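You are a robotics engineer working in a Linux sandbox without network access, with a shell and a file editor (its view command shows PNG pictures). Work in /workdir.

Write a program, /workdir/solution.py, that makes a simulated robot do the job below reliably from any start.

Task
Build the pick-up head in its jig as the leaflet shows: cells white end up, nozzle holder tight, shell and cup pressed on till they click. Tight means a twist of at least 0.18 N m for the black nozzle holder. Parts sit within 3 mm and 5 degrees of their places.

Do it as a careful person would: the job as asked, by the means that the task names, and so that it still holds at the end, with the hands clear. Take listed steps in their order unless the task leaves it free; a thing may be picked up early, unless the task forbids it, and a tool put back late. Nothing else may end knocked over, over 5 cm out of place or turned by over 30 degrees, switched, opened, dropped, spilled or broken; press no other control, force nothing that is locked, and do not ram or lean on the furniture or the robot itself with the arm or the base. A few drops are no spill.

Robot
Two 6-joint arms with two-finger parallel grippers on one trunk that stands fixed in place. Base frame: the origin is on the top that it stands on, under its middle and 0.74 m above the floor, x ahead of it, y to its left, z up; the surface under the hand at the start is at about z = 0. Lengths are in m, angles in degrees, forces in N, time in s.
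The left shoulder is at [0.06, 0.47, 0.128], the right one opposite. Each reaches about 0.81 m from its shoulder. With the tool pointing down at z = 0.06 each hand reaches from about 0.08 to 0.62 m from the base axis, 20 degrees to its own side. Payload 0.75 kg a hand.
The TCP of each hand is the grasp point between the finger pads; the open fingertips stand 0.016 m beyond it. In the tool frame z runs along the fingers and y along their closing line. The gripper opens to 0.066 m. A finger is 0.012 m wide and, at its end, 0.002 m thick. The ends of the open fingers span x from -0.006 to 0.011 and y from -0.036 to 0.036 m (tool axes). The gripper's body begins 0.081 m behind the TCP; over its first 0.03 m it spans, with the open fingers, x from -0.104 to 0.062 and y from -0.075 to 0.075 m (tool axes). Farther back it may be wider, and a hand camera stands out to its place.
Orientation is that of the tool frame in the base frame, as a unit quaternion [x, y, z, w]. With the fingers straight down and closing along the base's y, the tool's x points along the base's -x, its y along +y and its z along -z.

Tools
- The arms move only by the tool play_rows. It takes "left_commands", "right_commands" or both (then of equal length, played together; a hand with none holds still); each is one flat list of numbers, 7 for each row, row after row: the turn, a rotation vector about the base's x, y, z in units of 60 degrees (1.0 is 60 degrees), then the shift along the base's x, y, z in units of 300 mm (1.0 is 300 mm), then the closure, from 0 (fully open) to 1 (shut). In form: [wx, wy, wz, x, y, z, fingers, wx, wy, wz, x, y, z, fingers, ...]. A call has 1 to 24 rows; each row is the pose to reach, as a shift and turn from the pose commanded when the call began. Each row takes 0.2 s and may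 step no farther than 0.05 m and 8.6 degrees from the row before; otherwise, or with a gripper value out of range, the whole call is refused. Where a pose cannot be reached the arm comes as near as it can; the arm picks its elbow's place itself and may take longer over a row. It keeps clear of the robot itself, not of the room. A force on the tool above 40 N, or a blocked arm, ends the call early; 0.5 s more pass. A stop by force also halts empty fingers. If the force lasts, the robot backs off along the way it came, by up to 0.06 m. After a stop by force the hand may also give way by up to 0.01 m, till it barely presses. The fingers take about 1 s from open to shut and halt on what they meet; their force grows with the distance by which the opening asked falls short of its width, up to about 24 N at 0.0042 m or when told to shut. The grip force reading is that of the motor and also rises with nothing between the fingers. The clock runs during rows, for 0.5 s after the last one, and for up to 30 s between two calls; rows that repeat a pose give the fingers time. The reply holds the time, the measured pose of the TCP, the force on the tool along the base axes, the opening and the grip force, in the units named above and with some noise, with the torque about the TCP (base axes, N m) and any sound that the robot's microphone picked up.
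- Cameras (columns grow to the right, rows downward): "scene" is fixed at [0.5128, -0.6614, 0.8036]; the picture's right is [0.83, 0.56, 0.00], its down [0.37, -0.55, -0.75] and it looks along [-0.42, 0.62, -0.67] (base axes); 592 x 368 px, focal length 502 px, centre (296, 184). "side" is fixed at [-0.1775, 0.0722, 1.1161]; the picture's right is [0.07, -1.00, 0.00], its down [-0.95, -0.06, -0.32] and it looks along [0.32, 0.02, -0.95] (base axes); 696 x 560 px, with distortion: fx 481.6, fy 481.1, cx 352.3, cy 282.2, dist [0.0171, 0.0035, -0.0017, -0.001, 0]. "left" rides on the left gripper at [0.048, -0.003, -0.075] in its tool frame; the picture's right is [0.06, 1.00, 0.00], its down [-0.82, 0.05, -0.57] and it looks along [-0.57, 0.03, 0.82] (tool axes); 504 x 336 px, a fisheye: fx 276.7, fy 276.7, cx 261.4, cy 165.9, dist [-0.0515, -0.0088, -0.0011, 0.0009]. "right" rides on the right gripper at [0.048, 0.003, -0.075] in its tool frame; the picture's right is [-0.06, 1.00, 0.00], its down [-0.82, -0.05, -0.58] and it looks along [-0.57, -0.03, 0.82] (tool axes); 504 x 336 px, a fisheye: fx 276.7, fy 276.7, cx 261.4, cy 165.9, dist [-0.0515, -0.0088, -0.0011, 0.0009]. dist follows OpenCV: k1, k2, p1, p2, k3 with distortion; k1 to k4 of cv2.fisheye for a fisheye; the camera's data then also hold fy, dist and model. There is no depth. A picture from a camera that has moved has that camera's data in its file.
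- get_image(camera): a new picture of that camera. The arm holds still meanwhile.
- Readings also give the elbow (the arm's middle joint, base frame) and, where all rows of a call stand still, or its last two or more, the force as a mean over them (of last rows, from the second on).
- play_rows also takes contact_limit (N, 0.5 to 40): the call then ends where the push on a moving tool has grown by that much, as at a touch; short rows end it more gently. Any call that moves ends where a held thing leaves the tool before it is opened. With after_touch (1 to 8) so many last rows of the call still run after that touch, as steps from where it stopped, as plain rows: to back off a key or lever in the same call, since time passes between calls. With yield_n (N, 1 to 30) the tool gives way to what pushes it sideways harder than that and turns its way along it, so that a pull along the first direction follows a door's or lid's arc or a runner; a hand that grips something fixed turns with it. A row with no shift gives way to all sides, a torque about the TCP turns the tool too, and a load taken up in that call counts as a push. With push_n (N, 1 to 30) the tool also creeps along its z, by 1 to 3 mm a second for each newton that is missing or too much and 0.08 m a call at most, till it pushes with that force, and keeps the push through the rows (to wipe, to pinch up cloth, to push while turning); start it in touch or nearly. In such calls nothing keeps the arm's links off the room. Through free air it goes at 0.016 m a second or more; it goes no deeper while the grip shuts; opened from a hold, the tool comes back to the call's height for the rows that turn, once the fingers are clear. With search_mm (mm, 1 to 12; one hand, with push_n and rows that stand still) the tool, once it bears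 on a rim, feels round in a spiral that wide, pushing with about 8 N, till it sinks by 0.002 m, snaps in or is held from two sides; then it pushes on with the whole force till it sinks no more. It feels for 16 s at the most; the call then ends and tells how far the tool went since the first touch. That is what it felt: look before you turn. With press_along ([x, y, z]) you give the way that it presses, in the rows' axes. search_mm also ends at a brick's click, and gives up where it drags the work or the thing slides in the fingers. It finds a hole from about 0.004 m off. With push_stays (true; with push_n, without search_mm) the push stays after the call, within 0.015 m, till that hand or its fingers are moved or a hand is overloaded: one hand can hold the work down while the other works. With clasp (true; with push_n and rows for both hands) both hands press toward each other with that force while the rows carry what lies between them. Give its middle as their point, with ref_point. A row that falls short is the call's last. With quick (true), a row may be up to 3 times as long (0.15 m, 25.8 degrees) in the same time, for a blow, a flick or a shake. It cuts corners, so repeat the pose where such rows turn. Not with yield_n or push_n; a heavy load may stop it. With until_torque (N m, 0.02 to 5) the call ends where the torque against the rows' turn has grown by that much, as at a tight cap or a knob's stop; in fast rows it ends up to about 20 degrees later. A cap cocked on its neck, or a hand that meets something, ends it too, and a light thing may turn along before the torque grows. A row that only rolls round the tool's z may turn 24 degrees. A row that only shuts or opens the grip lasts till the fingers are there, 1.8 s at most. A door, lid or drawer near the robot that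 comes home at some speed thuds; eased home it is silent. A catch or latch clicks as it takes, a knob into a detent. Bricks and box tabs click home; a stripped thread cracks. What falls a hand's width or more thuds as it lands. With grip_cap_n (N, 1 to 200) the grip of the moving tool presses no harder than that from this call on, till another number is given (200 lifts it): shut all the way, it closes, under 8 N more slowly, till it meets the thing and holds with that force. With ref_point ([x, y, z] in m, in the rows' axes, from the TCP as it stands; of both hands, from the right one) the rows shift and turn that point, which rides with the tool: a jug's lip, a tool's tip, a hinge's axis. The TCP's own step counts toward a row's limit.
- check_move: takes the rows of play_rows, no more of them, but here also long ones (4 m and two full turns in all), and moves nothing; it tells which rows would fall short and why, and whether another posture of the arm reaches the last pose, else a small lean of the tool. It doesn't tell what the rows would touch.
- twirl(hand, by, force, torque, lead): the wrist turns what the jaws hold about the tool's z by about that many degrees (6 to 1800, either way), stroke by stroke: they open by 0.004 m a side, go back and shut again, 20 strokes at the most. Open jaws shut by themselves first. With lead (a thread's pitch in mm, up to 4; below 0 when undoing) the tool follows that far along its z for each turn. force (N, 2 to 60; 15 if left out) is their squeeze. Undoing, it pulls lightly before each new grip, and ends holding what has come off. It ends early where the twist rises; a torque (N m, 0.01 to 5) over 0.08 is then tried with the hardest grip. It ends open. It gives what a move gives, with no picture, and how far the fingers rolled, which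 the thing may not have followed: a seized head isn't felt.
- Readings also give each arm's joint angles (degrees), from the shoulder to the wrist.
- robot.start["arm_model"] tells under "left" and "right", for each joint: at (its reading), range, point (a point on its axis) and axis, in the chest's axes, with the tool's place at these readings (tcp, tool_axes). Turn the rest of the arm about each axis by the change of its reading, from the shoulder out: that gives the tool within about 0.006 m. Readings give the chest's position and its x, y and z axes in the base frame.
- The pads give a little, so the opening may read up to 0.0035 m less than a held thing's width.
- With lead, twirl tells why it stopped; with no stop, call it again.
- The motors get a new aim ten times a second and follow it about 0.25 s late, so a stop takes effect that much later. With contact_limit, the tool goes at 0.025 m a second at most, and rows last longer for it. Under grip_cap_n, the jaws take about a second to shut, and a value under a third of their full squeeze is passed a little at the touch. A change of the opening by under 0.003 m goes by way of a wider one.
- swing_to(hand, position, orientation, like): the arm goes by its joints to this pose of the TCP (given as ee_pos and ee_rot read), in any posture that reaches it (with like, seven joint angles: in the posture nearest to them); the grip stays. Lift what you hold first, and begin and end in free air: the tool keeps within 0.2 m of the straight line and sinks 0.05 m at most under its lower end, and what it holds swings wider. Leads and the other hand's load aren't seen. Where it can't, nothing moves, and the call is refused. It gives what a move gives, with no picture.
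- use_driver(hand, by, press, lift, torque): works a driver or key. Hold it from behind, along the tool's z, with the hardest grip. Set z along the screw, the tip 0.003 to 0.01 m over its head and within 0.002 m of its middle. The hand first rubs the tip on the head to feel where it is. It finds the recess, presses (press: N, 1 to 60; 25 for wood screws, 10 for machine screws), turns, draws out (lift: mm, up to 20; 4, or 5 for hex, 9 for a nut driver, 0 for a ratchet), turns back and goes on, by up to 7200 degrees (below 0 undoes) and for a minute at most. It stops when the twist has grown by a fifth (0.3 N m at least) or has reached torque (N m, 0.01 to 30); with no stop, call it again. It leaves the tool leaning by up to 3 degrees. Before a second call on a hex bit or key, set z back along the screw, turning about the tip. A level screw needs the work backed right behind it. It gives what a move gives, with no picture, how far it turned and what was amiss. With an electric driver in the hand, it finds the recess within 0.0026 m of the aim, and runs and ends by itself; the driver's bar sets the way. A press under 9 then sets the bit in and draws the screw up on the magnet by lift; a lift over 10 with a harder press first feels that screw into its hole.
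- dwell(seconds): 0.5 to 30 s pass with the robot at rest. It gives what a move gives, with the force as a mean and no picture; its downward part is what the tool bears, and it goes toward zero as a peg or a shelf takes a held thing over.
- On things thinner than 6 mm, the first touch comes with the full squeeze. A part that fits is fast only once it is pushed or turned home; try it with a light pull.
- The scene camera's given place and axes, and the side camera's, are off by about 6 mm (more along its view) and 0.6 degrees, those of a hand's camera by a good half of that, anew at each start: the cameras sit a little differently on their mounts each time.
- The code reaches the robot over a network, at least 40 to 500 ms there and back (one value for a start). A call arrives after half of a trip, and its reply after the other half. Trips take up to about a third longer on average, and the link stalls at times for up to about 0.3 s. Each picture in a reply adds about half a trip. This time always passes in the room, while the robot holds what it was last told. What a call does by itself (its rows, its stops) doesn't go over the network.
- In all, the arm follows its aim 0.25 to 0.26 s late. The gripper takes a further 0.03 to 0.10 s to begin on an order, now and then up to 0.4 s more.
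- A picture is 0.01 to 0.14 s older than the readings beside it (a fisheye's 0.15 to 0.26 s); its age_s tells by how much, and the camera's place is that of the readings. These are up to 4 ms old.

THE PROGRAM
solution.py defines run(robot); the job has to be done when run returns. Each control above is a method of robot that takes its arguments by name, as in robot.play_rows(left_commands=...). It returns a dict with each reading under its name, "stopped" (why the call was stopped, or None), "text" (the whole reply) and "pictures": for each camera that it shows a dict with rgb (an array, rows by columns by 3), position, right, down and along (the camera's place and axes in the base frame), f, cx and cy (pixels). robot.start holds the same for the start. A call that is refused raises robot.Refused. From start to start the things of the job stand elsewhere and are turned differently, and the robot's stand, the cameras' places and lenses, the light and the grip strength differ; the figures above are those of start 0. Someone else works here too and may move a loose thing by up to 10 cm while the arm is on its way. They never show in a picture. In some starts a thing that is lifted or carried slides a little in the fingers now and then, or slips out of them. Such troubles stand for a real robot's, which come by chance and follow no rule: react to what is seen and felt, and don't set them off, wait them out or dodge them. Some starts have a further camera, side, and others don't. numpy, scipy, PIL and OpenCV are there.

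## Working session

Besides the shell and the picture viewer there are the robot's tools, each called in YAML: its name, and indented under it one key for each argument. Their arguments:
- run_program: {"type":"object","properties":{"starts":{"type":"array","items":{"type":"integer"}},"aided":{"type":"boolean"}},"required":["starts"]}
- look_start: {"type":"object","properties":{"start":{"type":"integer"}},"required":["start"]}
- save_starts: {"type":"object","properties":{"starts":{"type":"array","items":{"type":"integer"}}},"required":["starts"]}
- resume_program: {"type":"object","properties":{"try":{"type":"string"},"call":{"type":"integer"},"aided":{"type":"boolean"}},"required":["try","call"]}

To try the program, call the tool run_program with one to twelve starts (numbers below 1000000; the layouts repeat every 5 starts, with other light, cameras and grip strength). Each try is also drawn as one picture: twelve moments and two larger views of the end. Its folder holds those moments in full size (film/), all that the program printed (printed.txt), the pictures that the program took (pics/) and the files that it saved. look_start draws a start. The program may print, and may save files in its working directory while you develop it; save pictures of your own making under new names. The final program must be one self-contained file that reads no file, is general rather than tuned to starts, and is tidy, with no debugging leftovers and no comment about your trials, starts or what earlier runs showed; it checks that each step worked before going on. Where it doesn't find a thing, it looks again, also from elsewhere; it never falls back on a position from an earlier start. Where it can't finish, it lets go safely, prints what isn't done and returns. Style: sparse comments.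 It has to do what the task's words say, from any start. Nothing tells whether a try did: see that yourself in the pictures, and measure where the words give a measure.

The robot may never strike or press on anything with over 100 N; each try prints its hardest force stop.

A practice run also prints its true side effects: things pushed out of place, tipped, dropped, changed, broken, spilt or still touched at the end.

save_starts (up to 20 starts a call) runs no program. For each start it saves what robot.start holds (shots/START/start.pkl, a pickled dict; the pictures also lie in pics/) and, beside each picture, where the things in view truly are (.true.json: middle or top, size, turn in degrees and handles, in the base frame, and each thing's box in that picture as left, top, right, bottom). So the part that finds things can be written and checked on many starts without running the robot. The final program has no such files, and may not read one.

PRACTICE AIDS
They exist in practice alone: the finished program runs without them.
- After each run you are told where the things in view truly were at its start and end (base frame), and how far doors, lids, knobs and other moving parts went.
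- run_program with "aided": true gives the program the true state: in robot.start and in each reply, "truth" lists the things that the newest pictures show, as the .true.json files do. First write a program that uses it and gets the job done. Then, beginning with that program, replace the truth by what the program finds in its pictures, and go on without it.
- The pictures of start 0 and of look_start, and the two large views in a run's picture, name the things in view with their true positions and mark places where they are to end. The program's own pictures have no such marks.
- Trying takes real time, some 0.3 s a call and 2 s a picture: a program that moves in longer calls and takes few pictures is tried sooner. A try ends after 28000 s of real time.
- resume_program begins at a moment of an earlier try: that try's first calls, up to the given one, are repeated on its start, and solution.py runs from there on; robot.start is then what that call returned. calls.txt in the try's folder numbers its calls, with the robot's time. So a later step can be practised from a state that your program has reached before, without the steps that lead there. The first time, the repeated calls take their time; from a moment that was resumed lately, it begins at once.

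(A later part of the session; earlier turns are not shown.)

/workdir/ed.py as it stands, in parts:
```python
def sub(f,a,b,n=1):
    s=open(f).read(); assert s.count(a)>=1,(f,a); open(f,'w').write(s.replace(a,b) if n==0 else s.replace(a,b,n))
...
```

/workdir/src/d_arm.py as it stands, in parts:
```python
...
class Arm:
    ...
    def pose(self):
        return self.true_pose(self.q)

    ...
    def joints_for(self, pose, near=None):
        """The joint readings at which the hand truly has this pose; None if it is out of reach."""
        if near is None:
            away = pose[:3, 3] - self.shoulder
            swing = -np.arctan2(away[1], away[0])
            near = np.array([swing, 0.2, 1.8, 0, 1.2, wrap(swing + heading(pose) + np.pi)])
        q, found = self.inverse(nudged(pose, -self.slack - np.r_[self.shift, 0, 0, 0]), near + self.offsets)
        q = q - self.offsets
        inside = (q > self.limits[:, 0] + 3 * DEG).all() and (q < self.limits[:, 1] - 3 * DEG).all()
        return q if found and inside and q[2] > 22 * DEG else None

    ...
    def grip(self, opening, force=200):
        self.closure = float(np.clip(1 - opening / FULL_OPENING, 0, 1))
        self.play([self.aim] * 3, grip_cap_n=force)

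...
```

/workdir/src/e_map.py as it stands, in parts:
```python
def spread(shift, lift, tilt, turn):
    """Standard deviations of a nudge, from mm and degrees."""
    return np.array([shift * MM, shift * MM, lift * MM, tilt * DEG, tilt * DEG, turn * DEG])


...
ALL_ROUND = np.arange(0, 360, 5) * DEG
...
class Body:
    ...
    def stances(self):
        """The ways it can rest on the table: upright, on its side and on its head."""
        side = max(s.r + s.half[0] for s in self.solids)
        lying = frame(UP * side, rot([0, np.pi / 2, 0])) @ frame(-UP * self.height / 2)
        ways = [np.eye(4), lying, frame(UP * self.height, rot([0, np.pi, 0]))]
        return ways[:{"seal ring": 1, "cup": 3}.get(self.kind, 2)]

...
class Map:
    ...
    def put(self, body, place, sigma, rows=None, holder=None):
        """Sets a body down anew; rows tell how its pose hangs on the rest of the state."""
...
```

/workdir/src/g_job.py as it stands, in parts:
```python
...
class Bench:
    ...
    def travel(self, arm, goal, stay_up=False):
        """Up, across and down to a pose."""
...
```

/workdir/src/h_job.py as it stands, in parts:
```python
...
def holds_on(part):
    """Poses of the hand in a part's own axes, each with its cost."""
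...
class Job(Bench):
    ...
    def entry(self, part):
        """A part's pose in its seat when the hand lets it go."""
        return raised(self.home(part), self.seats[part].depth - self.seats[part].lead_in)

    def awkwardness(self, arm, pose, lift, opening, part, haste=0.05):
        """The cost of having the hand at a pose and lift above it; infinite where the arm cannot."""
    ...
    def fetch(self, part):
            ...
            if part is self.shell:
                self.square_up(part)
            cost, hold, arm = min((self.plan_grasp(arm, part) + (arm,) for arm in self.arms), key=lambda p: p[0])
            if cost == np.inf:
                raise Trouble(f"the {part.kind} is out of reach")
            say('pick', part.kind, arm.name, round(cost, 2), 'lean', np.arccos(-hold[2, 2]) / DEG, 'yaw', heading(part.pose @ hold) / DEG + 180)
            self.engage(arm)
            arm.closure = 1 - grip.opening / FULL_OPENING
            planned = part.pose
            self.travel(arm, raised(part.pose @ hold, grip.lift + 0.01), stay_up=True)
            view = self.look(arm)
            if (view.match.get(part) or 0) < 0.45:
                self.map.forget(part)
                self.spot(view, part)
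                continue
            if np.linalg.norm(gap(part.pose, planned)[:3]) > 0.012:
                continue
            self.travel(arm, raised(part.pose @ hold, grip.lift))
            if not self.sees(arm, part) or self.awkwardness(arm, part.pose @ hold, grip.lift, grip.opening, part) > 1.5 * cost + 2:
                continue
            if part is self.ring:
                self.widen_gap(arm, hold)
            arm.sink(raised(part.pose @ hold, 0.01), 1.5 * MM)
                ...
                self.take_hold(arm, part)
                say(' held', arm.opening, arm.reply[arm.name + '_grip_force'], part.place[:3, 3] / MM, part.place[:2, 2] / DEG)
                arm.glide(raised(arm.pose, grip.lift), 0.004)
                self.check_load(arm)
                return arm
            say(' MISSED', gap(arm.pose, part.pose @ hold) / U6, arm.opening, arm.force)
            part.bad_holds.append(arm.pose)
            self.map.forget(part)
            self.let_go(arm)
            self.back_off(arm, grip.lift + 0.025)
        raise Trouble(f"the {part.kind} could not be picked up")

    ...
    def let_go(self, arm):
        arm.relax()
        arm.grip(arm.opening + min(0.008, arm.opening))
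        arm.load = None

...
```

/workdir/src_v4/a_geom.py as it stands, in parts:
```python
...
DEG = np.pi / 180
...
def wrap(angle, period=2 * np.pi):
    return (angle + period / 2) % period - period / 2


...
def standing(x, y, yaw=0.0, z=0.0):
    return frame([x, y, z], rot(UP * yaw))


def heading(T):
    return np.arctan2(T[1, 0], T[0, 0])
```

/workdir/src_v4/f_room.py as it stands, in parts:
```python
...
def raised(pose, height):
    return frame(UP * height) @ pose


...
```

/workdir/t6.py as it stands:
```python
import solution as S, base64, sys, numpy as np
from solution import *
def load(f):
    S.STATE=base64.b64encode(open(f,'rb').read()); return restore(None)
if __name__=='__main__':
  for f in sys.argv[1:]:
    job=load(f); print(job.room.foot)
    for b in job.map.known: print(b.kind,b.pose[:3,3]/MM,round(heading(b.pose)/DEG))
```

```bash
cd /workdir && cat src/e_map.py
```

```text
def spread(shift, lift, tilt, turn):
    """Standard deviations of a nudge, from mm and degrees."""
    return np.array([shift * MM, shift * MM, lift * MM, tilt * DEG, tilt * DEG, turn * DEG])


SLACK = spread(0.8, 0.8, 0.25, 0.25)
JITTER = spread(0.15, 0.15, 0.07, 0.07)
ARM_ERRORS = np.r_[np.full(6, 3 * DEG), np.full(3, 2.5 * MM), SLACK]
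ROUND = ("rest", "cell", "pump", "filter", "seal ring", "nozzle holder", "cup")
ALL_ROUND = np.arange(0, 360, 5) * DEG
Fit = namedtuple("Fit", "share edges info pull")


class Body:
    """A thing of the job; place is its pose on the bench or, while it is held, in the hand."""

    def __init__(self, kind, place=None):
        self.kind, self.solids, self.place = kind, SHAPES[kind], place
        self.holder = self.slot = None
        self.taken = self.seated = self.clicked = self.fallen = False
        self.relays, self.missed, self.bad_holds = 0, 0, []
        self.height = max(s.z1 for s in self.solids)
        self.radius = max(np.hypot(*(s.half + abs(s.at))) + max(s.r, s.radius(s.z1)) for s in self.solids)
        self.pose = place

    @property
    def middle(self):
        return apply(self.pose, UP * self.height / 2)

    def stances(self):
        """The ways it can rest on the table: upright, on its side and on its head."""
        side = max(s.r + s.half[0] for s in self.solids)
        lying = frame(UP * side, rot([0, np.pi / 2, 0])) @ frame(-UP * self.height / 2)
        ways = [np.eye(4), lying, frame(UP * self.height, rot([0, np.pi, 0]))]
        return ways[:{"seal ring": 1, "cup": 3}.get(self.kind, 2)]

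    def turns(self):
        return ALL_ROUND[::2 if self.kind in ROUND else 18]

    def distance(self, X):
        X = apply(inv(self.pose), X)
        return np.min([s.distance(X) for s in self.solids], 0)

    def leeway(self, along, across):
        """The doubt that comes of sliding, by so many mm, along the bench or the pads and across them."""
        if self.holder is None:
            return np.diag((spread(1, 1, 4, 2) * along if self.fallen else spread(along, across, across, along)) ** 2)
        root = lever(self.place[:3, 3]) * [along * MM, across * MM, along * MM, across * 2 * DEG, along * 1.5 * DEG, across * 2 * DEG]
        return root @ root.T


class Map:
    """A Kalman filter over the poses of the bodies and the errors of the arms."""

    def __init__(self, arms, bodies):
        self.arms, self.bodies = arms, bodies
        for i, arm in enumerate(arms):
            arm.slot, arm.last_look = np.arange(15) + 15 * i, arm.q
        for i, body in enumerate(bodies):
            body.slot = np.arange(6) + 15 * len(arms) + 6 * i
        self.P = np.diag(np.r_[np.tile(ARM_ERRORS, len(arms)), np.zeros(6 * len(bodies))] ** 2)
        self.random = np.random.default_rng(0)

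    @property
    def known(self):
        return [b for b in self.bodies if b.place is not None]

    def refresh(self, view=None):
        for body in self.known:
            hand = body.holder
            body.pose = body.place if hand is None else hand.true_pose(view.q if view and view.arm is hand else hand.q) @ body.place
        if view:
            view.pose = view.arm.true_pose(view.q) @ view.arm.mount

    def hand_rows(self, arm, q, point):
        """How a point that rides on the hand is nudged by the state."""
        T, J = arm.forward(q + arm.offsets)
        G = np.zeros((6, len(self.P)))
        G[:, arm.slot] = lever(point - T[:3, 3]) @ np.c_[J, np.eye(6)[:, :3], np.eye(6)]
        return G

    def body_rows(self, body, point):
        G = np.zeros((6, len(self.P)))
        G[:, body.slot] = lever(point - body.pose[:3, 3])
        return G

    def put(self, body, place, sigma, rows=None, holder=None):
        """Sets a body down anew; rows tell how its pose hangs on the rest of the state."""
        body.place, body.holder = place, holder
        rows = np.zeros((6, len(self.P))) if rows is None else rows
        cross = rows @ self.P
        own = cross @ rows.T + np.diag(sigma ** 2)
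        self.P[body.slot], self.P[:, body.slot] = cross, cross.T
        self.P[np.ix_(body.slot, body.slot)] = own
        self.refresh()

    def put_on(self, body, parent, offset, sigma):
        pose = parent.pose @ offset
        self.put(body, pose, sigma, self.body_rows(parent, pose[:3, 3]))

    def loosen(self, body, along, across):
        self.P[np.ix_(body.slot, body.slot)] += body.leeway(along, across)

    def forget(self, body):
        body.place = body.holder = None

    def nudge(self, d, view):
        for arm in self.arms:
            e = d[arm.slot]
            arm.offsets, arm.shift, arm.slack = arm.offsets + e[:6], arm.shift + e[6:9], arm.slack + e[9:]
        for body in self.known:
            body.place = nudged(body.place, d[body.slot])
        self.refresh(view)

    def enter(self, view):
        """Lets the arm's slack wander as far as it has moved, and places the view."""
        arm = view.arm
        kept = np.exp(-np.linalg.norm((view.q - arm.last_look) * [1, 1, 1, 1, 1, 0.5]) / (70 * DEG))
        slot, arm.last_look, arm.slack = arm.slot[9:], view.q, arm.slack * kept
        self.P[slot] *= kept
        self.P[:, slot] *= kept
        self.P[slot, slot] += (1 - kept ** 2) * SLACK ** 2 + JITTER ** 2
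        arm.mask_fingers(view)
        view.balance(arm.cast)
        self.refresh(view)

    def seen_rows(self, view, body):
        """How the state nudges a body as this camera sees it."""
        origin = body.pose[:3, 3]
        G = self.body_rows(body, origin)
        if body.holder is view.arm:
            return np.kron(np.eye(2), view.arm.true_pose(view.q)[:3, :3]) @ G
        return G - self.hand_rows(view.arm, view.q, origin)

    def best_guess(self, view, body, doubt, others=()):
        """The nudge, among those that the doubt allows, that lays the body's edges best on the picture."""
        edges = Edges(view, body, self.known + list(others), 4.0)
        if len(edges) < 6:
            return np.zeros(6), None
        values, vectors = np.linalg.eigh(doubt)
        root = vectors * np.sqrt(values.clip(0))
        X, t = edges.placed(body.pose)
        blur = np.sqrt(((view.slopes(X, view.normals(X, t)[1], body.pose[:3, 3]) @ root) ** 2).sum(1).mean())
        best, reach, count = np.zeros(6), 1.6, int(np.clip(25 * blur ** 2, 40, 2000))
        while True:
            trials = best + reach * np.vstack([np.zeros(6), self.random.normal(size=(count, 6))])
            scores = edges.agreement(body.pose, trials @ root.T, float(np.clip(blur * reach / 4, 1.6, 3)))
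            k = (scores - 0.004 * (trials ** 2).sum(1)).argmax()
            best, reach, count = trials[k], reach / 3, 150
            if blur * reach < 0.6:
                return root @ best, scores[k]

    def fit(self, view, body, doubt):
        """Fits a body to a view, within the doubt about its pose. Gives None if too little of it shows."""
        d, score = self.best_guess(view, body, doubt)
        if score is None:
            return None
        if score < 0.25:
            return Fit(0.0, 0, None, None)
        expected = body.pose
        for width in (3.0, 2.0, 2.0):
            body.pose = nudged(expected, d)
            edges = Edges(view, body, self.known)
            body.pose = expected
            if len(edges) < 10:
                return None
            target, n, merit = edges.measure(nudged(expected, d), width)
            # Blur and shade move all the edges of a solid in or out by a part of a pixel.
            swell = (edges.source[:, None] == np.arange(len(body.solids))) * edges.outward[:, None]
            grown = np.zeros(len(body.solids))
            for _ in range(3):
                pose = nudged(expected, d)
                X = edges.placed(pose)[0]
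                miss = ((target - view.project(X)) * n).sum(1)
                J = view.slopes(X, n, pose[:3, 3])
                weight = merit / (1 + ((miss - swell @ grown) / (0.3 * width)) ** 2) * min(3.0, 120 / len(edges))
                K = np.c_[J, swell]
                A, b = K.T @ (K * weight[:, None]), K.T @ (weight * (miss + J @ d))
                own = np.linalg.inv(A[6:, 6:] + np.eye(len(grown)) / 0.4 ** 2)
                info, pull = A[:6, :6] - A[:6, 6:] @ own @ A[6:, :6], b[:6] - A[:6, 6:] @ own @ b[6:]
                gain = np.linalg.inv(np.eye(6) + info @ doubt)
                d = doubt @ gain @ pull
                grown = own @ (b[6:] - A[6:, :6] @ d)
        share = ((merit > 0) & (abs(miss - swell @ grown) < 1)).mean()
        return Fit(share if d @ gain @ pull < 45 else min(share, 0.4), len(edges), gain @ info, gain @ pull)

    def track(self, view, body):
        """Corrects the map by one body in a view. Gives the share of its edges that match."""
        G = self.seen_rows(view, body)
        fit = self.fit(view, body, G @ self.P @ G.T)
        if fit is None:
            return None
        for slide, doubtful, sure in [] if body.seated else [(3, 0.8, 0.6), (10, 0.45, 0.7)][:1 + (body.holder is not None)]:
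            if fit.share < doubtful:
                wider = self.P.copy()
                wider[np.ix_(body.slot, body.slot)] += body.leeway(slide, 0.3)
                moved = self.fit(view, body, G @ wider @ G.T)
                if moved and moved.edges > 20 and moved.share > max(fit.share + 0.15, sure):
                    fit, self.P = moved, wider
        if fit.share >= 0.45:
            cross = self.P @ G.T
            self.P = self.P - cross @ fit.info @ cross.T
            self.P = (self.P + self.P.T) / 2
            self.nudge(cross @ fit.pull, view)
        return fit.share

    def observe(self, view):
        """Updates the map from all that a view shows; view.match tells how well each body was seen."""
        self.enter(view)
        view.match = {}
        eye = view.pose[:3, 3]
        near = [b for b in self.known if np.linalg.norm(b.middle - eye) < 0.42 and b.holder in (None, view.arm) and b.kind != "rest"]
        for body in sorted(near, key=lambda b: (b.holder is None, -b.radius / np.linalg.norm(b.middle - eye))):
            if body.holder is None:
                self.loosen(body, 0.05, 0.005)
            view.match[body] = self.track(view, body)
            if view.match[body] is not None:
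                body.missed = (body.missed + 1) * (view.match[body] < 0.45)
        return view

    def choose(self, view, body, parent, guesses):
        """Tries places of a body on a parent, each with its doubt, and keeps the one that the view shows."""
        merits = []
        for place, sigma in guesses:
            self.put_on(body, parent, place, sigma)
            self.refresh(view)
            G = self.seen_rows(view, body)
            fit = self.fit(view, body, G @ self.P @ G.T)
            merits.append(fit.share * fit.edges / (fit.edges + 10) if fit else 0)
        say('  merits', np.array(merits))
        self.put_on(body, parent, *guesses[np.argmax(merits)])
        self.refresh(view)
        if (self.track(view, body) or 0) < 0.5:
            self.forget(body)
        return body.place is not None

    def discover(self, view, group, stances, allowed):
        """Seeks a group of bodies, given with their offsets, all over a view. Gives a score and a pose."""
        self.refresh(view)
        found = []
        for stance in stances:
            stand_ins = [Body(b.kind, stance @ offset) for b, offset in group]
            kind = stand_ins[0].kind
            count = None if abs(stance[2, 2]) < 0.5 else 1 if kind in ROUND else 18 if kind == "shell" else None
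            for pose in candidates(view, stand_ins, ALL_ROUND[:count], allowed):
                scores = []
                for stand_in in stand_ins:
                    stand_in.pose = pose @ stand_in.place
                for stand_in in stand_ins:
                    if stand_in.kind != "rest":
                        scores.append(self.best_guess(view, stand_in, np.diag(spread(3, 3, 1, 3) ** 2), stand_ins)[1])
                if scores[0] is not None:
                    found.append((np.mean([0.3 if s is None else s for s in scores]), pose @ stance))
        return max(found, key=lambda f: f[0], default=(0, None))


def surface(bodies, margin=0.009):
    """Points on the bodies and on the table round them, as seen from above and sorted by material."""
    reach = max(np.linalg.norm(b.middle[:2]) + max(b.radius, b.height / 2) for b in bodies) + margin
    steps = np.arange(-reach, reach, 0.0015)
    grid = np.stack(np.meshgrid(steps, steps, [0.0]), -1).reshape(-1, 3)
    eye = 5 * UP
    rays = unit(grid - eye)
    depth, material = -eye[2] / rays[:, 2], np.zeros(len(grid), int)
    for body in bodies:
        for solid in body.solids:
            d = solid.cast(apply(inv(body.pose), eye), rays @ body.pose[:3, :3])[0]
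            material[d < depth], depth = solid.material, np.minimum(d, depth)
    X = eye + rays * depth[:, None]
    outside = cv2.distanceTransform((material == 0).reshape(len(steps), -1).astype(np.uint8), cv2.DIST_L2, 3).ravel() * 0.0015
    wanted = (material > 0) | (abs(outside - 0.8 * margin) < 0.2 * margin)
    groups = [np.flatnonzero(wanted & (material == m)) for m in sorted(set(material), key=lambda m: m == 0)]
    return [(X[g[np.linspace(0, len(g) - 1, 23).astype(int)]], material[g[0]]) for g in groups if len(g) > 4]


def candidates(view, bodies, yaws, allowed, count=4):
    """The places on the table where bodies that are posed about the origin look most like what the view shows."""
    groups = surface(bodies)
    pitch = 0.005 if len(bodies) > 1 else 0.003
    spots = np.stack(np.meshgrid(np.arange(-0.25, 0.37, pitch), np.arange(-0.43, 0.43, pitch), [0.0]), -1)[:, :, 0]
    points = np.vstack([np.c_[X, np.full(len(X), m)] for X, m in groups if m])
    key = points[np.linalg.norm(points[:, :2], axis=1).argmin()]
    uv, eye = view.project(spots + UP * key[2]), view.pose[:3, 3]
    alike = np.max([likeness(view.sample(view.tones, uv), m) for _, m in groups if m], 0)
    spots = spots[(alike > 0.15) & view.sees(uv) & allowed(spots) & (np.linalg.norm(spots - eye, axis=-1) < 1.5 * eye[2])]
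    poses = np.c_[np.repeat(spots, len(yaws), 0), np.tile(yaws, len(spots))]
    score = np.zeros(len(poses))
    for part, size in ((slice(0, 23, 6), 3000), (slice(None), 300)):
        score[:] = 0
        for X, material in groups if len(poses) else []:
            c, s = np.cos(poses[:, 3:]), np.sin(poses[:, 3:])
            x, y, z = X[part].T
            uv = view.project(poses[:, None, :3] + np.stack([c * x - s * y, s * x + c * y, z + 0 * c], -1))
            seen = view.sees(uv)
            score += np.log(((likeness(view.sample(view.tones, uv), material) * seen).sum(1) + 0.02 * len(x))
                            / (seen.sum(1) + 0.2 * len(x))) / len(groups)
        order = np.argsort(-score)[:size]
        poses, score = poses[order], score[order]
    picked = []
    for pose in poses[score > np.log(0.2)]:
        if len(picked) < count and all(np.linalg.norm(pose[:2] - p[:2]) > 0.012 or abs(wrap(pose[3] - p[3])) > 0.6 for p in picked):
            picked.append(pose)
    return [standing(x, y, yaw) for x, y, _, yaw in picked]
```

```bash
cd /workdir && cat src/a_geom.py; sed -n 1,54p src/b_shapes.py; cat build.py ed.py; cat src/z_dev.py
```

```text
"""Builds the pick-up head: cells, pump, shell, filter, seal ring, nozzle holder and cup.

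The parts are tracked as solid models in the hand cameras. Every picture refines a map of the
parts and a model of how far each hand truly is from its readings.
"""
import re
from collections import namedtuple
from contextlib import suppress

import cv2
import numpy as np
from scipy.spatial.transform import Rotation

MM = 0.001
DEG = np.pi / 180
UP = np.array([0.0, 0.0, 1.0])


def skew(v):
    return np.array([[0, -v[2], v[1]], [v[2], 0, -v[0]], [-v[1], v[0], 0]])


def rot(w):
    angle = np.linalg.norm(w)
    if angle < 1e-12:
        return np.eye(3)
    k = skew(np.asarray(w) / angle)
    return np.eye(3) + np.sin(angle) * k + (1 - np.cos(angle)) * k @ k


def rotvec(R):
    return Rotation.from_matrix(R).as_rotvec()


def unit(v):
    return v / (np.linalg.norm(v, axis=-1, keepdims=True) + 1e-12)


def wrap(angle, period=2 * np.pi):
    return (angle + period / 2) % period - period / 2


def frame(p=(0, 0, 0), R=np.eye(3)):
    T = np.eye(4)
    T[:3, :3], T[:3, 3] = R, p
    return T


def inv(T):
    return frame(-T[:3, :3].T @ T[:3, 3], T[:3, :3].T)


def apply(T, X):
    return np.asarray(X) @ T[:3, :3].T + T[:3, 3]


def nudged(T, d):
    """T shifted by d[:3] and turned about its own origin by d[3:], in the outer axes."""
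    return frame(T[:3, 3] + d[:3], rot(d[3:]) @ T[:3, :3])


def gap(A, B):
    """The nudge that takes B to A."""
    return np.r_[A[:3, 3] - B[:3, 3], rotvec(A[:3, :3] @ B[:3, :3].T)]


def lever(r):
    """Maps a nudge to the nudge that it gives a point r away."""
    M = np.eye(6)
    M[:3, 3:] = -skew(r)
    return M


def standing(x, y, yaw=0.0, z=0.0):
    return frame([x, y, z], rot(UP * yaw))


def heading(T):
    return np.arctan2(T[1, 0], T[0, 0])


# Colours under the light that gives the table its colour here.
COLOURS = dict(table=(168, 138, 112), steel=(112, 109, 105), grey=(122, 119, 116), blue=(40, 60, 96),
               hole=(14, 13, 13), white=(178, 171, 165), purple=(78, 38, 118), black=(36, 34, 31),
               yellow=(172, 147, 52), green=(45, 115, 60), red=(140, 47, 30), brass=(150, 108, 28),
               mirror=(70, 70, 75), bore=(50, 46, 42), shade=(140, 125, 110), violet=(62, 48, 72))
MATERIALS = list(COLOURS)


def tone(rgb):
    """Log brightness and two log colour ratios."""
    v = np.log(np.asarray(rgb, np.float32) + 10)
    return np.stack([v.mean(-1), v[..., 0] - v[..., 1], v[..., 2] - v[..., 1]], -1)


PLAIN_TABLE = tone((165, 138, 115))
TABLE, WHITE, BLACK, MIRROR, SHADE = (MATERIALS.index(m) for m in ("table", "white", "black", "mirror", "shade"))
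TONES = tone(list(COLOURS.values()))
SPREADS = np.c_[np.full(len(TONES), 0.4), np.repeat(0.06 + 0.17 * np.hypot(*TONES[:, 1:].T)[:, None], 2, 1)]
SPREADS[[MATERIALS.index(m) for m in ("steel", "bore", "violet")], 0] = 0.6
SPREADS[[MATERIALS.index(m) for m in ("hole", "black", "bore")], 1:] = 0.12
SPREADS[TABLE] = 0.5, 0.075, 0.075
SPREADS[MIRROR] = 1.5, 1, 1
SPREADS[SHADE] = 0.6, 0.15, 0.15


class Solid:
    """An upright prism or cone with a rounded rectangle for its section; sizes are given in mm."""

    def __init__(self, material, z0, z1, r, r_top=None, half=(0, 0), at=(0, 0), bore=0, sunk=False):
        self.material = MATERIALS.index(material)
        self.z0, self.z1, self.r = z0 * MM, z1 * MM, r * MM
        self.slope = 0.0 if r_top is None else (r_top - r) / (z1 - z0)
        self.half, self.at = np.array(half) * MM, np.array(at) * MM
        self.bore, self.flat = bore * MM, z1 - z0 < 0.3
        self.rims = (self.z1,) if self.flat or sunk else (self.z1, self.z0)
        a = np.linspace(0, 2 * np.pi, 24 if r else 4, endpoint=False)
        n = np.c_[np.cos(a), np.sin(a)]
        self.normals = np.vstack([np.c_[n, np.full(len(n), -self.slope)], UP, -UP])
        self.limits = np.r_[n @ self.at + abs(n) @ self.half + self.r - self.slope * self.z0, self.z1, -self.z0]
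        self.middle = np.r_[self.at, (self.z0 + self.z1) / 2]
        self.reach = np.hypot(np.hypot(*self.half) + max(self.r, self.radius(self.z1)), (self.z1 - self.z0) / 2)

    def radius(self, z):
        return self.r + self.slope * (z - self.z0)

    def distance(self, X):
        side = np.linalg.norm((abs(X[..., :2] - self.at) - self.half).clip(0), axis=-1) - self.radius(X[..., 2].clip(self.z0, self.z1))
        end = np.maximum(self.z0 - X[..., 2], X[..., 2] - self.z1)
        return np.hypot(side.clip(0), end.clip(0)) + np.maximum(side, end).clip(None, 0)

    def cast(self, eye, rays):
        """Distance along each ray to this solid, and whether it meets an end face."""
        depth, on_end = np.full(len(rays), np.inf), np.zeros(len(rays), bool)
        to = self.middle - eye
import sys,glob,base64,re
main=sys.argv[1] if len(sys.argv)>1 else None
fs=[f for f in sorted(glob.glob('src/*.py')) if 'z_dev' not in f]
s=''.join(open(f).read() for f in fs)
if main:
    s+=open('src/z_dev.py').read()
    if len(sys.argv)>2: s+='STATE = %r\n'%base64.b64encode(open(sys.argv[2],'rb').read())
    s+=open(main).read()
else:
    s=''.join(l for l in s.splitlines(True) if not re.match(r'\s*(say|cv2\.imwrite|checkpoint)\(',l))
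open('solution.py','w').write(s)
def sub(f,a,b,n=1):
    s=open(f).read(); assert s.count(a)>=1,(f,a); open(f,'w').write(s.replace(a,b) if n==0 else s.replace(a,b,n))
def between(f,a,b,new):
    s=open(f).read(); i=s.index(a); j=s.index(b,i) if b else len(s); open(f,'w').write(s[:i]+new+s[j:])
A,B,C,D,E,F,G,H,Z=['src/'+n+'.py' for n in 'a_geom b_shapes c_view d_arm e_map f_room g_job h_job z_dev'.split()]


import pickle, time
np.set_printoptions(suppress=True, precision=2, linewidth=200)
U6 = np.array([MM] * 3 + [DEG] * 3)
LOG = []
def overlay(view, bodies, s=2):
    im = cv2.resize(view.rgb[:, :, ::-1], None, fx=s, fy=s, interpolation=cv2.INTER_CUBIC)
    for b in bodies:
        if np.linalg.norm(b.middle - view.pose[:3, 3]) > 0.45: continue
        E = Edges(view, b, bodies)
        if not len(E): continue
        q, n, wt = E.measure(b.pose, 2); uv = view.project(E.placed(b.pose)[0]); r = abs(((uv - q) * n).sum(1))
        for p, a, c in zip(uv, wt, r): cv2.circle(im, tuple(np.round((p + .5) * s - .5).astype(int)), 1, (0, 0, 255) if a == 0 else (0, 255, 0) if c < .7 else (0, 255, 255), -1)
    return im
class Tap:
    def __init__(s, r): s.r = r; s.start = r.start; s.Refused = r.Refused
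    def __getattr__(s, name):
        def call(**k):
            out = getattr(s.r, name)(**k); LOG.append((name, k, out)); return out
        return call

OUT = []
def say(*a):
    OUT.append(' '.join(str(x) for x in a)); open('say.txt', 'w').write('\n'.join(OUT) + '\n')
_look = Job.look
def look(self, arm, *a, **k):
    before = arm.pose
    v = _look(self, arm, *a, **k); n = sum(l[0] == 'get_image' for l in LOG)
    cv2.imwrite(f'o{n:03d}.jpg', overlay(v, self.map.known))
    say(f' look{n} c{len(LOG)}', gap(arm.pose, before) / U6, ' '.join(f'{b.kind[:4]}:{m:.2f}' for b, m in v.match.items() if m is not None), '' if not arm.load else f'held {arm.load.place[:3, 3] / MM} {arm.load.place[:2, 2] / DEG}')
    return v
Job.look = look
def tail(r):
    return str(r['stopped']) + ' | ' + ' / '.join(l for l in r['text'].split('\n') if not l.startswith(('left_', 'right_', 'chest', 't:', 'left joints', 'right joints')))
import io, base64
STATE = None
class _P(pickle.Pickler):
    def persistent_id(s, o):
        if isinstance(o, Tap): return 'robot'
        if isinstance(o, View): return 'none'
        if isinstance(o, type) and o.__name__ in ('Job', 'Arm', 'Map', 'Body', 'Room', 'Seat'): return o.__name__
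        if isinstance(o, list):
            for k, v in SHAPES.items():
                if o is v: return 'S' + k
def checkpoint(job, name):
    for a in job.arms: a.reply = {k: v for k, v in a.reply.items() if k != 'pictures'}
    _P(open(f'state_{name}.pkl', 'wb')).dump(job); say('== checkpoint', name, 'call', len(LOG), 't', LOG[-1][2].get('t') if LOG else 0)
def restore(tap):
    class U(pickle.Unpickler):
        def persistent_load(s, i): return tap if i == 'robot' else None if i == 'none' else globals()[i] if i in ('Job', 'Arm', 'Map', 'Body', 'Room', 'Seat') else SHAPES[i[1:]]
    job = U(io.BytesIO(base64.b64decode(STATE))).load()
    for b in job.map.bodies:
        for k, v in vars(Body(b.kind)).items(): vars(b).setdefault(k, v)
    for a in job.arms: vars(a).setdefault('caution', 0.0); vars(a).setdefault('elbow_room', 0.112); vars(a).setdefault('cast', np.array([0.2, -0.01, 0]))
    if not hasattr(job.room, 'side'): job.room.side, job.room.foot = 1, job.room.foot - 0.06
    return job
def truth(name):
    return [(t['centre'], t['tilt']) for t in LOG[-1][2].get('truth', []) if name in t['name']]
def resync(job, robot):
    for a in job.arms:
        a.read(robot.start); T = a.forward(a.q)[0]
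        a.read(a.call('swing_to', hand=a.name, position=T[:3, 3].tolist(), orientation=Rotation.from_matrix(T[:3, :3]).as_quat().tolist())); a.aim = T
```

```bash
cd /workdir && cp -r src src_v5 && cat > e2.py <<'E'
from ed import *
sub(H,"""        self.let_go(arm)
        self.map.put(part, pose, spread(2, 0.1, 0.1, 2),""","""        self.let_go(arm)
        part.bad_holds.append(arm.pose)
        self.map.put(part, pose, spread(2, 0.1, 0.1, 2),""")
sub(H,"""            planned = part.pose
            self.travel(arm, raised(part.pose @ hold, grip.lift + 0.01), stay_up=True)
""","""            planned = part.pose
            try:
                self.travel(arm, raised(part.pose @ hold, grip.lift + 0.01), stay_up=True)
            except Trouble:
                part.bad_holds.append(planned @ hold)
                raise
""")
E
python3 e2.py && python3 build.py x_all.py && cat x_all.py && cat > t44.py <<'E'
from t6 import *
S.say=lambda *a:None
job=load('runs/048_start26/state_4.pkl'); part=job.filter
part.place=part.pose=standing(0.147,0.15,np.pi)@part.stances()[1]
print(part.pose[:3,3])
for arm in job.arms[:1]:
  for c,hold in holds_on(part):
    lean=np.arccos(-hold[2,2])/DEG
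    costs=np.array([job.awkwardness(arm,job.entry(part)@standing(0,0,t)@hold,0.025,0.022,part) for t in ALL_ROUND])
    print(arm.name,round(lean),[(int(round(t/DEG)),round(c,1)) for t,c in zip(ALL_ROUND,costs) if c<30])
E
timeout 300 python3 t44.py
```

```text
_run = run
def run(robot):
    tap = Tap(robot)
    try:
        if STATE:
            job = restore(tap)
            try: job.build(); print('done')
            except Trouble as e: print('TROUBLE', e); say('TROUBLE', e)
            job.withdraw()
        else: _run(tap)
        for a in ('left', 'right'): tap.get_image(camera=a)
    finally: pickle.dump((robot.start, LOG), open('log.pkl', 'wb'))
[0.16 0.15 0.01]
left 55 [(150, np.float64(1.4)), (155, np.float64(1.4)), (160, np.float64(1.3)), (165, np.float64(1.3)), (170, np.float64(1.3)), (175, np.float64(1.3)), (180, np.float64(1.3)), (185, np.float64(1.4)), (190, np.float64(1.4)), (195, np.float64(1.4)), (200, np.float64(1.4)), (205, np.float64(1.4)), (210, np.float64(1.4)), (215, np.float64(1.4)), (220, np.float64(1.5)), (225, np.float64(1.5)), (230, np.float64(1.5)), (235, np.float64(1.6)), (240, np.float64(1.6)), (245, np.float64(1.7)), (250, np.float64(2.0)), (255, np.float64(3.4)), (260, np.float64(6.1)), (265, np.float64(10.0)), (285, np.float64(9.5)), (290, np.float64(5.7)), (295, np.float64(3.2)), (300, np.float64(1.9)), (305, np.float64(1.6)), (310, np.float64(1.6)), (315, np.float64(1.6)), (320, np.float64(3.4)), (325, np.float64(11.2))]
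left 50 [(0, np.float64(2.1)), (5, np.float64(1.7)), (10, np.float64(1.4)), (15, np.float64(1.4)), (20, np.float64(1.4)), (25, np.float64(1.5)), (30, np.float64(1.5)), (35, np.float64(1.5)), (40, np.float64(1.5)), (45, np.float64(1.6)), (50, np.float64(1.6)), (55, np.float64(1.6)), (60, np.float64(1.7)), (65, np.float64(1.7)), (70, np.float64(2.4)), (75, np.float64(4.2)), (80, np.float64(7.3)), (85, np.float64(11.9)), (90, np.float64(17.9)), (100, np.float64(17.2)), (105, np.float64(11.3)), (110, np.float64(6.9)), (115, np.float64(3.9)), (120, np.float64(2.2)), (125, np.float64(1.7)), (130, np.float64(1.6)), (135, np.float64(1.7)), (140, np.float64(3.4)), (145, np.float64(10.8)), (325, np.float64(1.3)), (330, np.float64(1.3)), (335, np.float64(1.4)), (340, np.float64(1.8)), (345, np.float64(2.1)), (350, np.float64(2.3)), (355, np.float64(2.3))]
left 48 [(140, np.float64(1.2)), (145, np.float64(1.2)), (150, np.float64(1.2)), (155, np.float64(1.1)), (160, np.float64(1.1)), (165, np.float64(1.1)), (170, np.float64(1.1)), (175, np.float64(1.1)), (180, np.float64(1.1)), (185, np.float64(1.1)), (190, np.float64(1.1)), (195, np.float64(1.1)), (200, np.float64(1.1)), (205, np.float64(1.1)), (210, np.float64(1.1)), (215, np.float64(1.1)), (220, np.float64(1.1)), (225, np.float64(1.1)), (230, np.float64(1.1)), (235, np.float64(1.1)), (240, np.float64(1.2)), (245, np.float64(1.2)), (250, np.float64(1.9)), (255, np.float64(3.7)), (260, np.float64(6.6)), (265, np.float64(10.8)), (270, np.float64(15.8)), (275, np.float64(18.8)), (280, np.float64(15.2)), (285, np.float64(10.3)), (290, np.float64(6.2)), (295, np.float64(3.4)), (300, np.float64(1.7)), (305, np.float64(1.1)), (310, np.float64(1.1)), (315, np.float64(1.4)), (320, np.float64(3.5)), (325, np.float64(10.4))]
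left 65 [(155, np.float64(2.8)), (160, np.float64(4.0)), (165, np.float64(4.9)), (170, np.float64(5.4)), (175, np.float64(5.3)), (180, np.float64(4.7)), (185, np.float64(3.6)), (190, np.float64(2.5)), (195, np.float64(1.7)), (200, np.float64(1.7)), (205, np.float64(1.7)), (210, np.float64(1.8)), (215, np.float64(1.8)), (220, np.float64(1.9)), (225, np.float64(1.9)), (230, np.float64(2.0)), (235, np.float64(2.1)), (240, np.float64(2.2)), (245, np.float64(2.4)), (250, np.float64(2.5)), (255, np.float64(2.8)), (260, np.float64(3.2)), (265, np.float64(4.1)), (285, np.float64(3.9)), (290, np.float64(3.1)), (295, np.float64(2.7)), (300, np.float64(2.4)), (305, np.float64(2.3)), (310, np.float64(2.1)), (315, np.float64(2.0)), (320, np.float64(3.0)), (325, np.float64(8.9))]
left 90 [(210, np.float64(20.2)), (215, np.float64(11.0)), (220, np.float64(3.5)), (290, np.float64(4.3)), (295, np.float64(4.1)), (300, np.float64(3.8)), (305, np.float64(3.6)), (310, np.float64(3.4)), (315, np.float64(3.2)), (320, np.float64(3.3)), (325, np.float64(4.4)), (330, np.float64(14.1))]
left 130 []
```

```bash
cd /workdir && cat > e2.py <<'E'
from ed import *
sub(D,"wrap(swing + heading(pose) + np.pi)])","wrap(swing + np.arctan2(-pose[0, 1], pose[1, 1]))])")
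E
python3 e2.py && python3 build.py x_all.py
```

```text
(no output)
```

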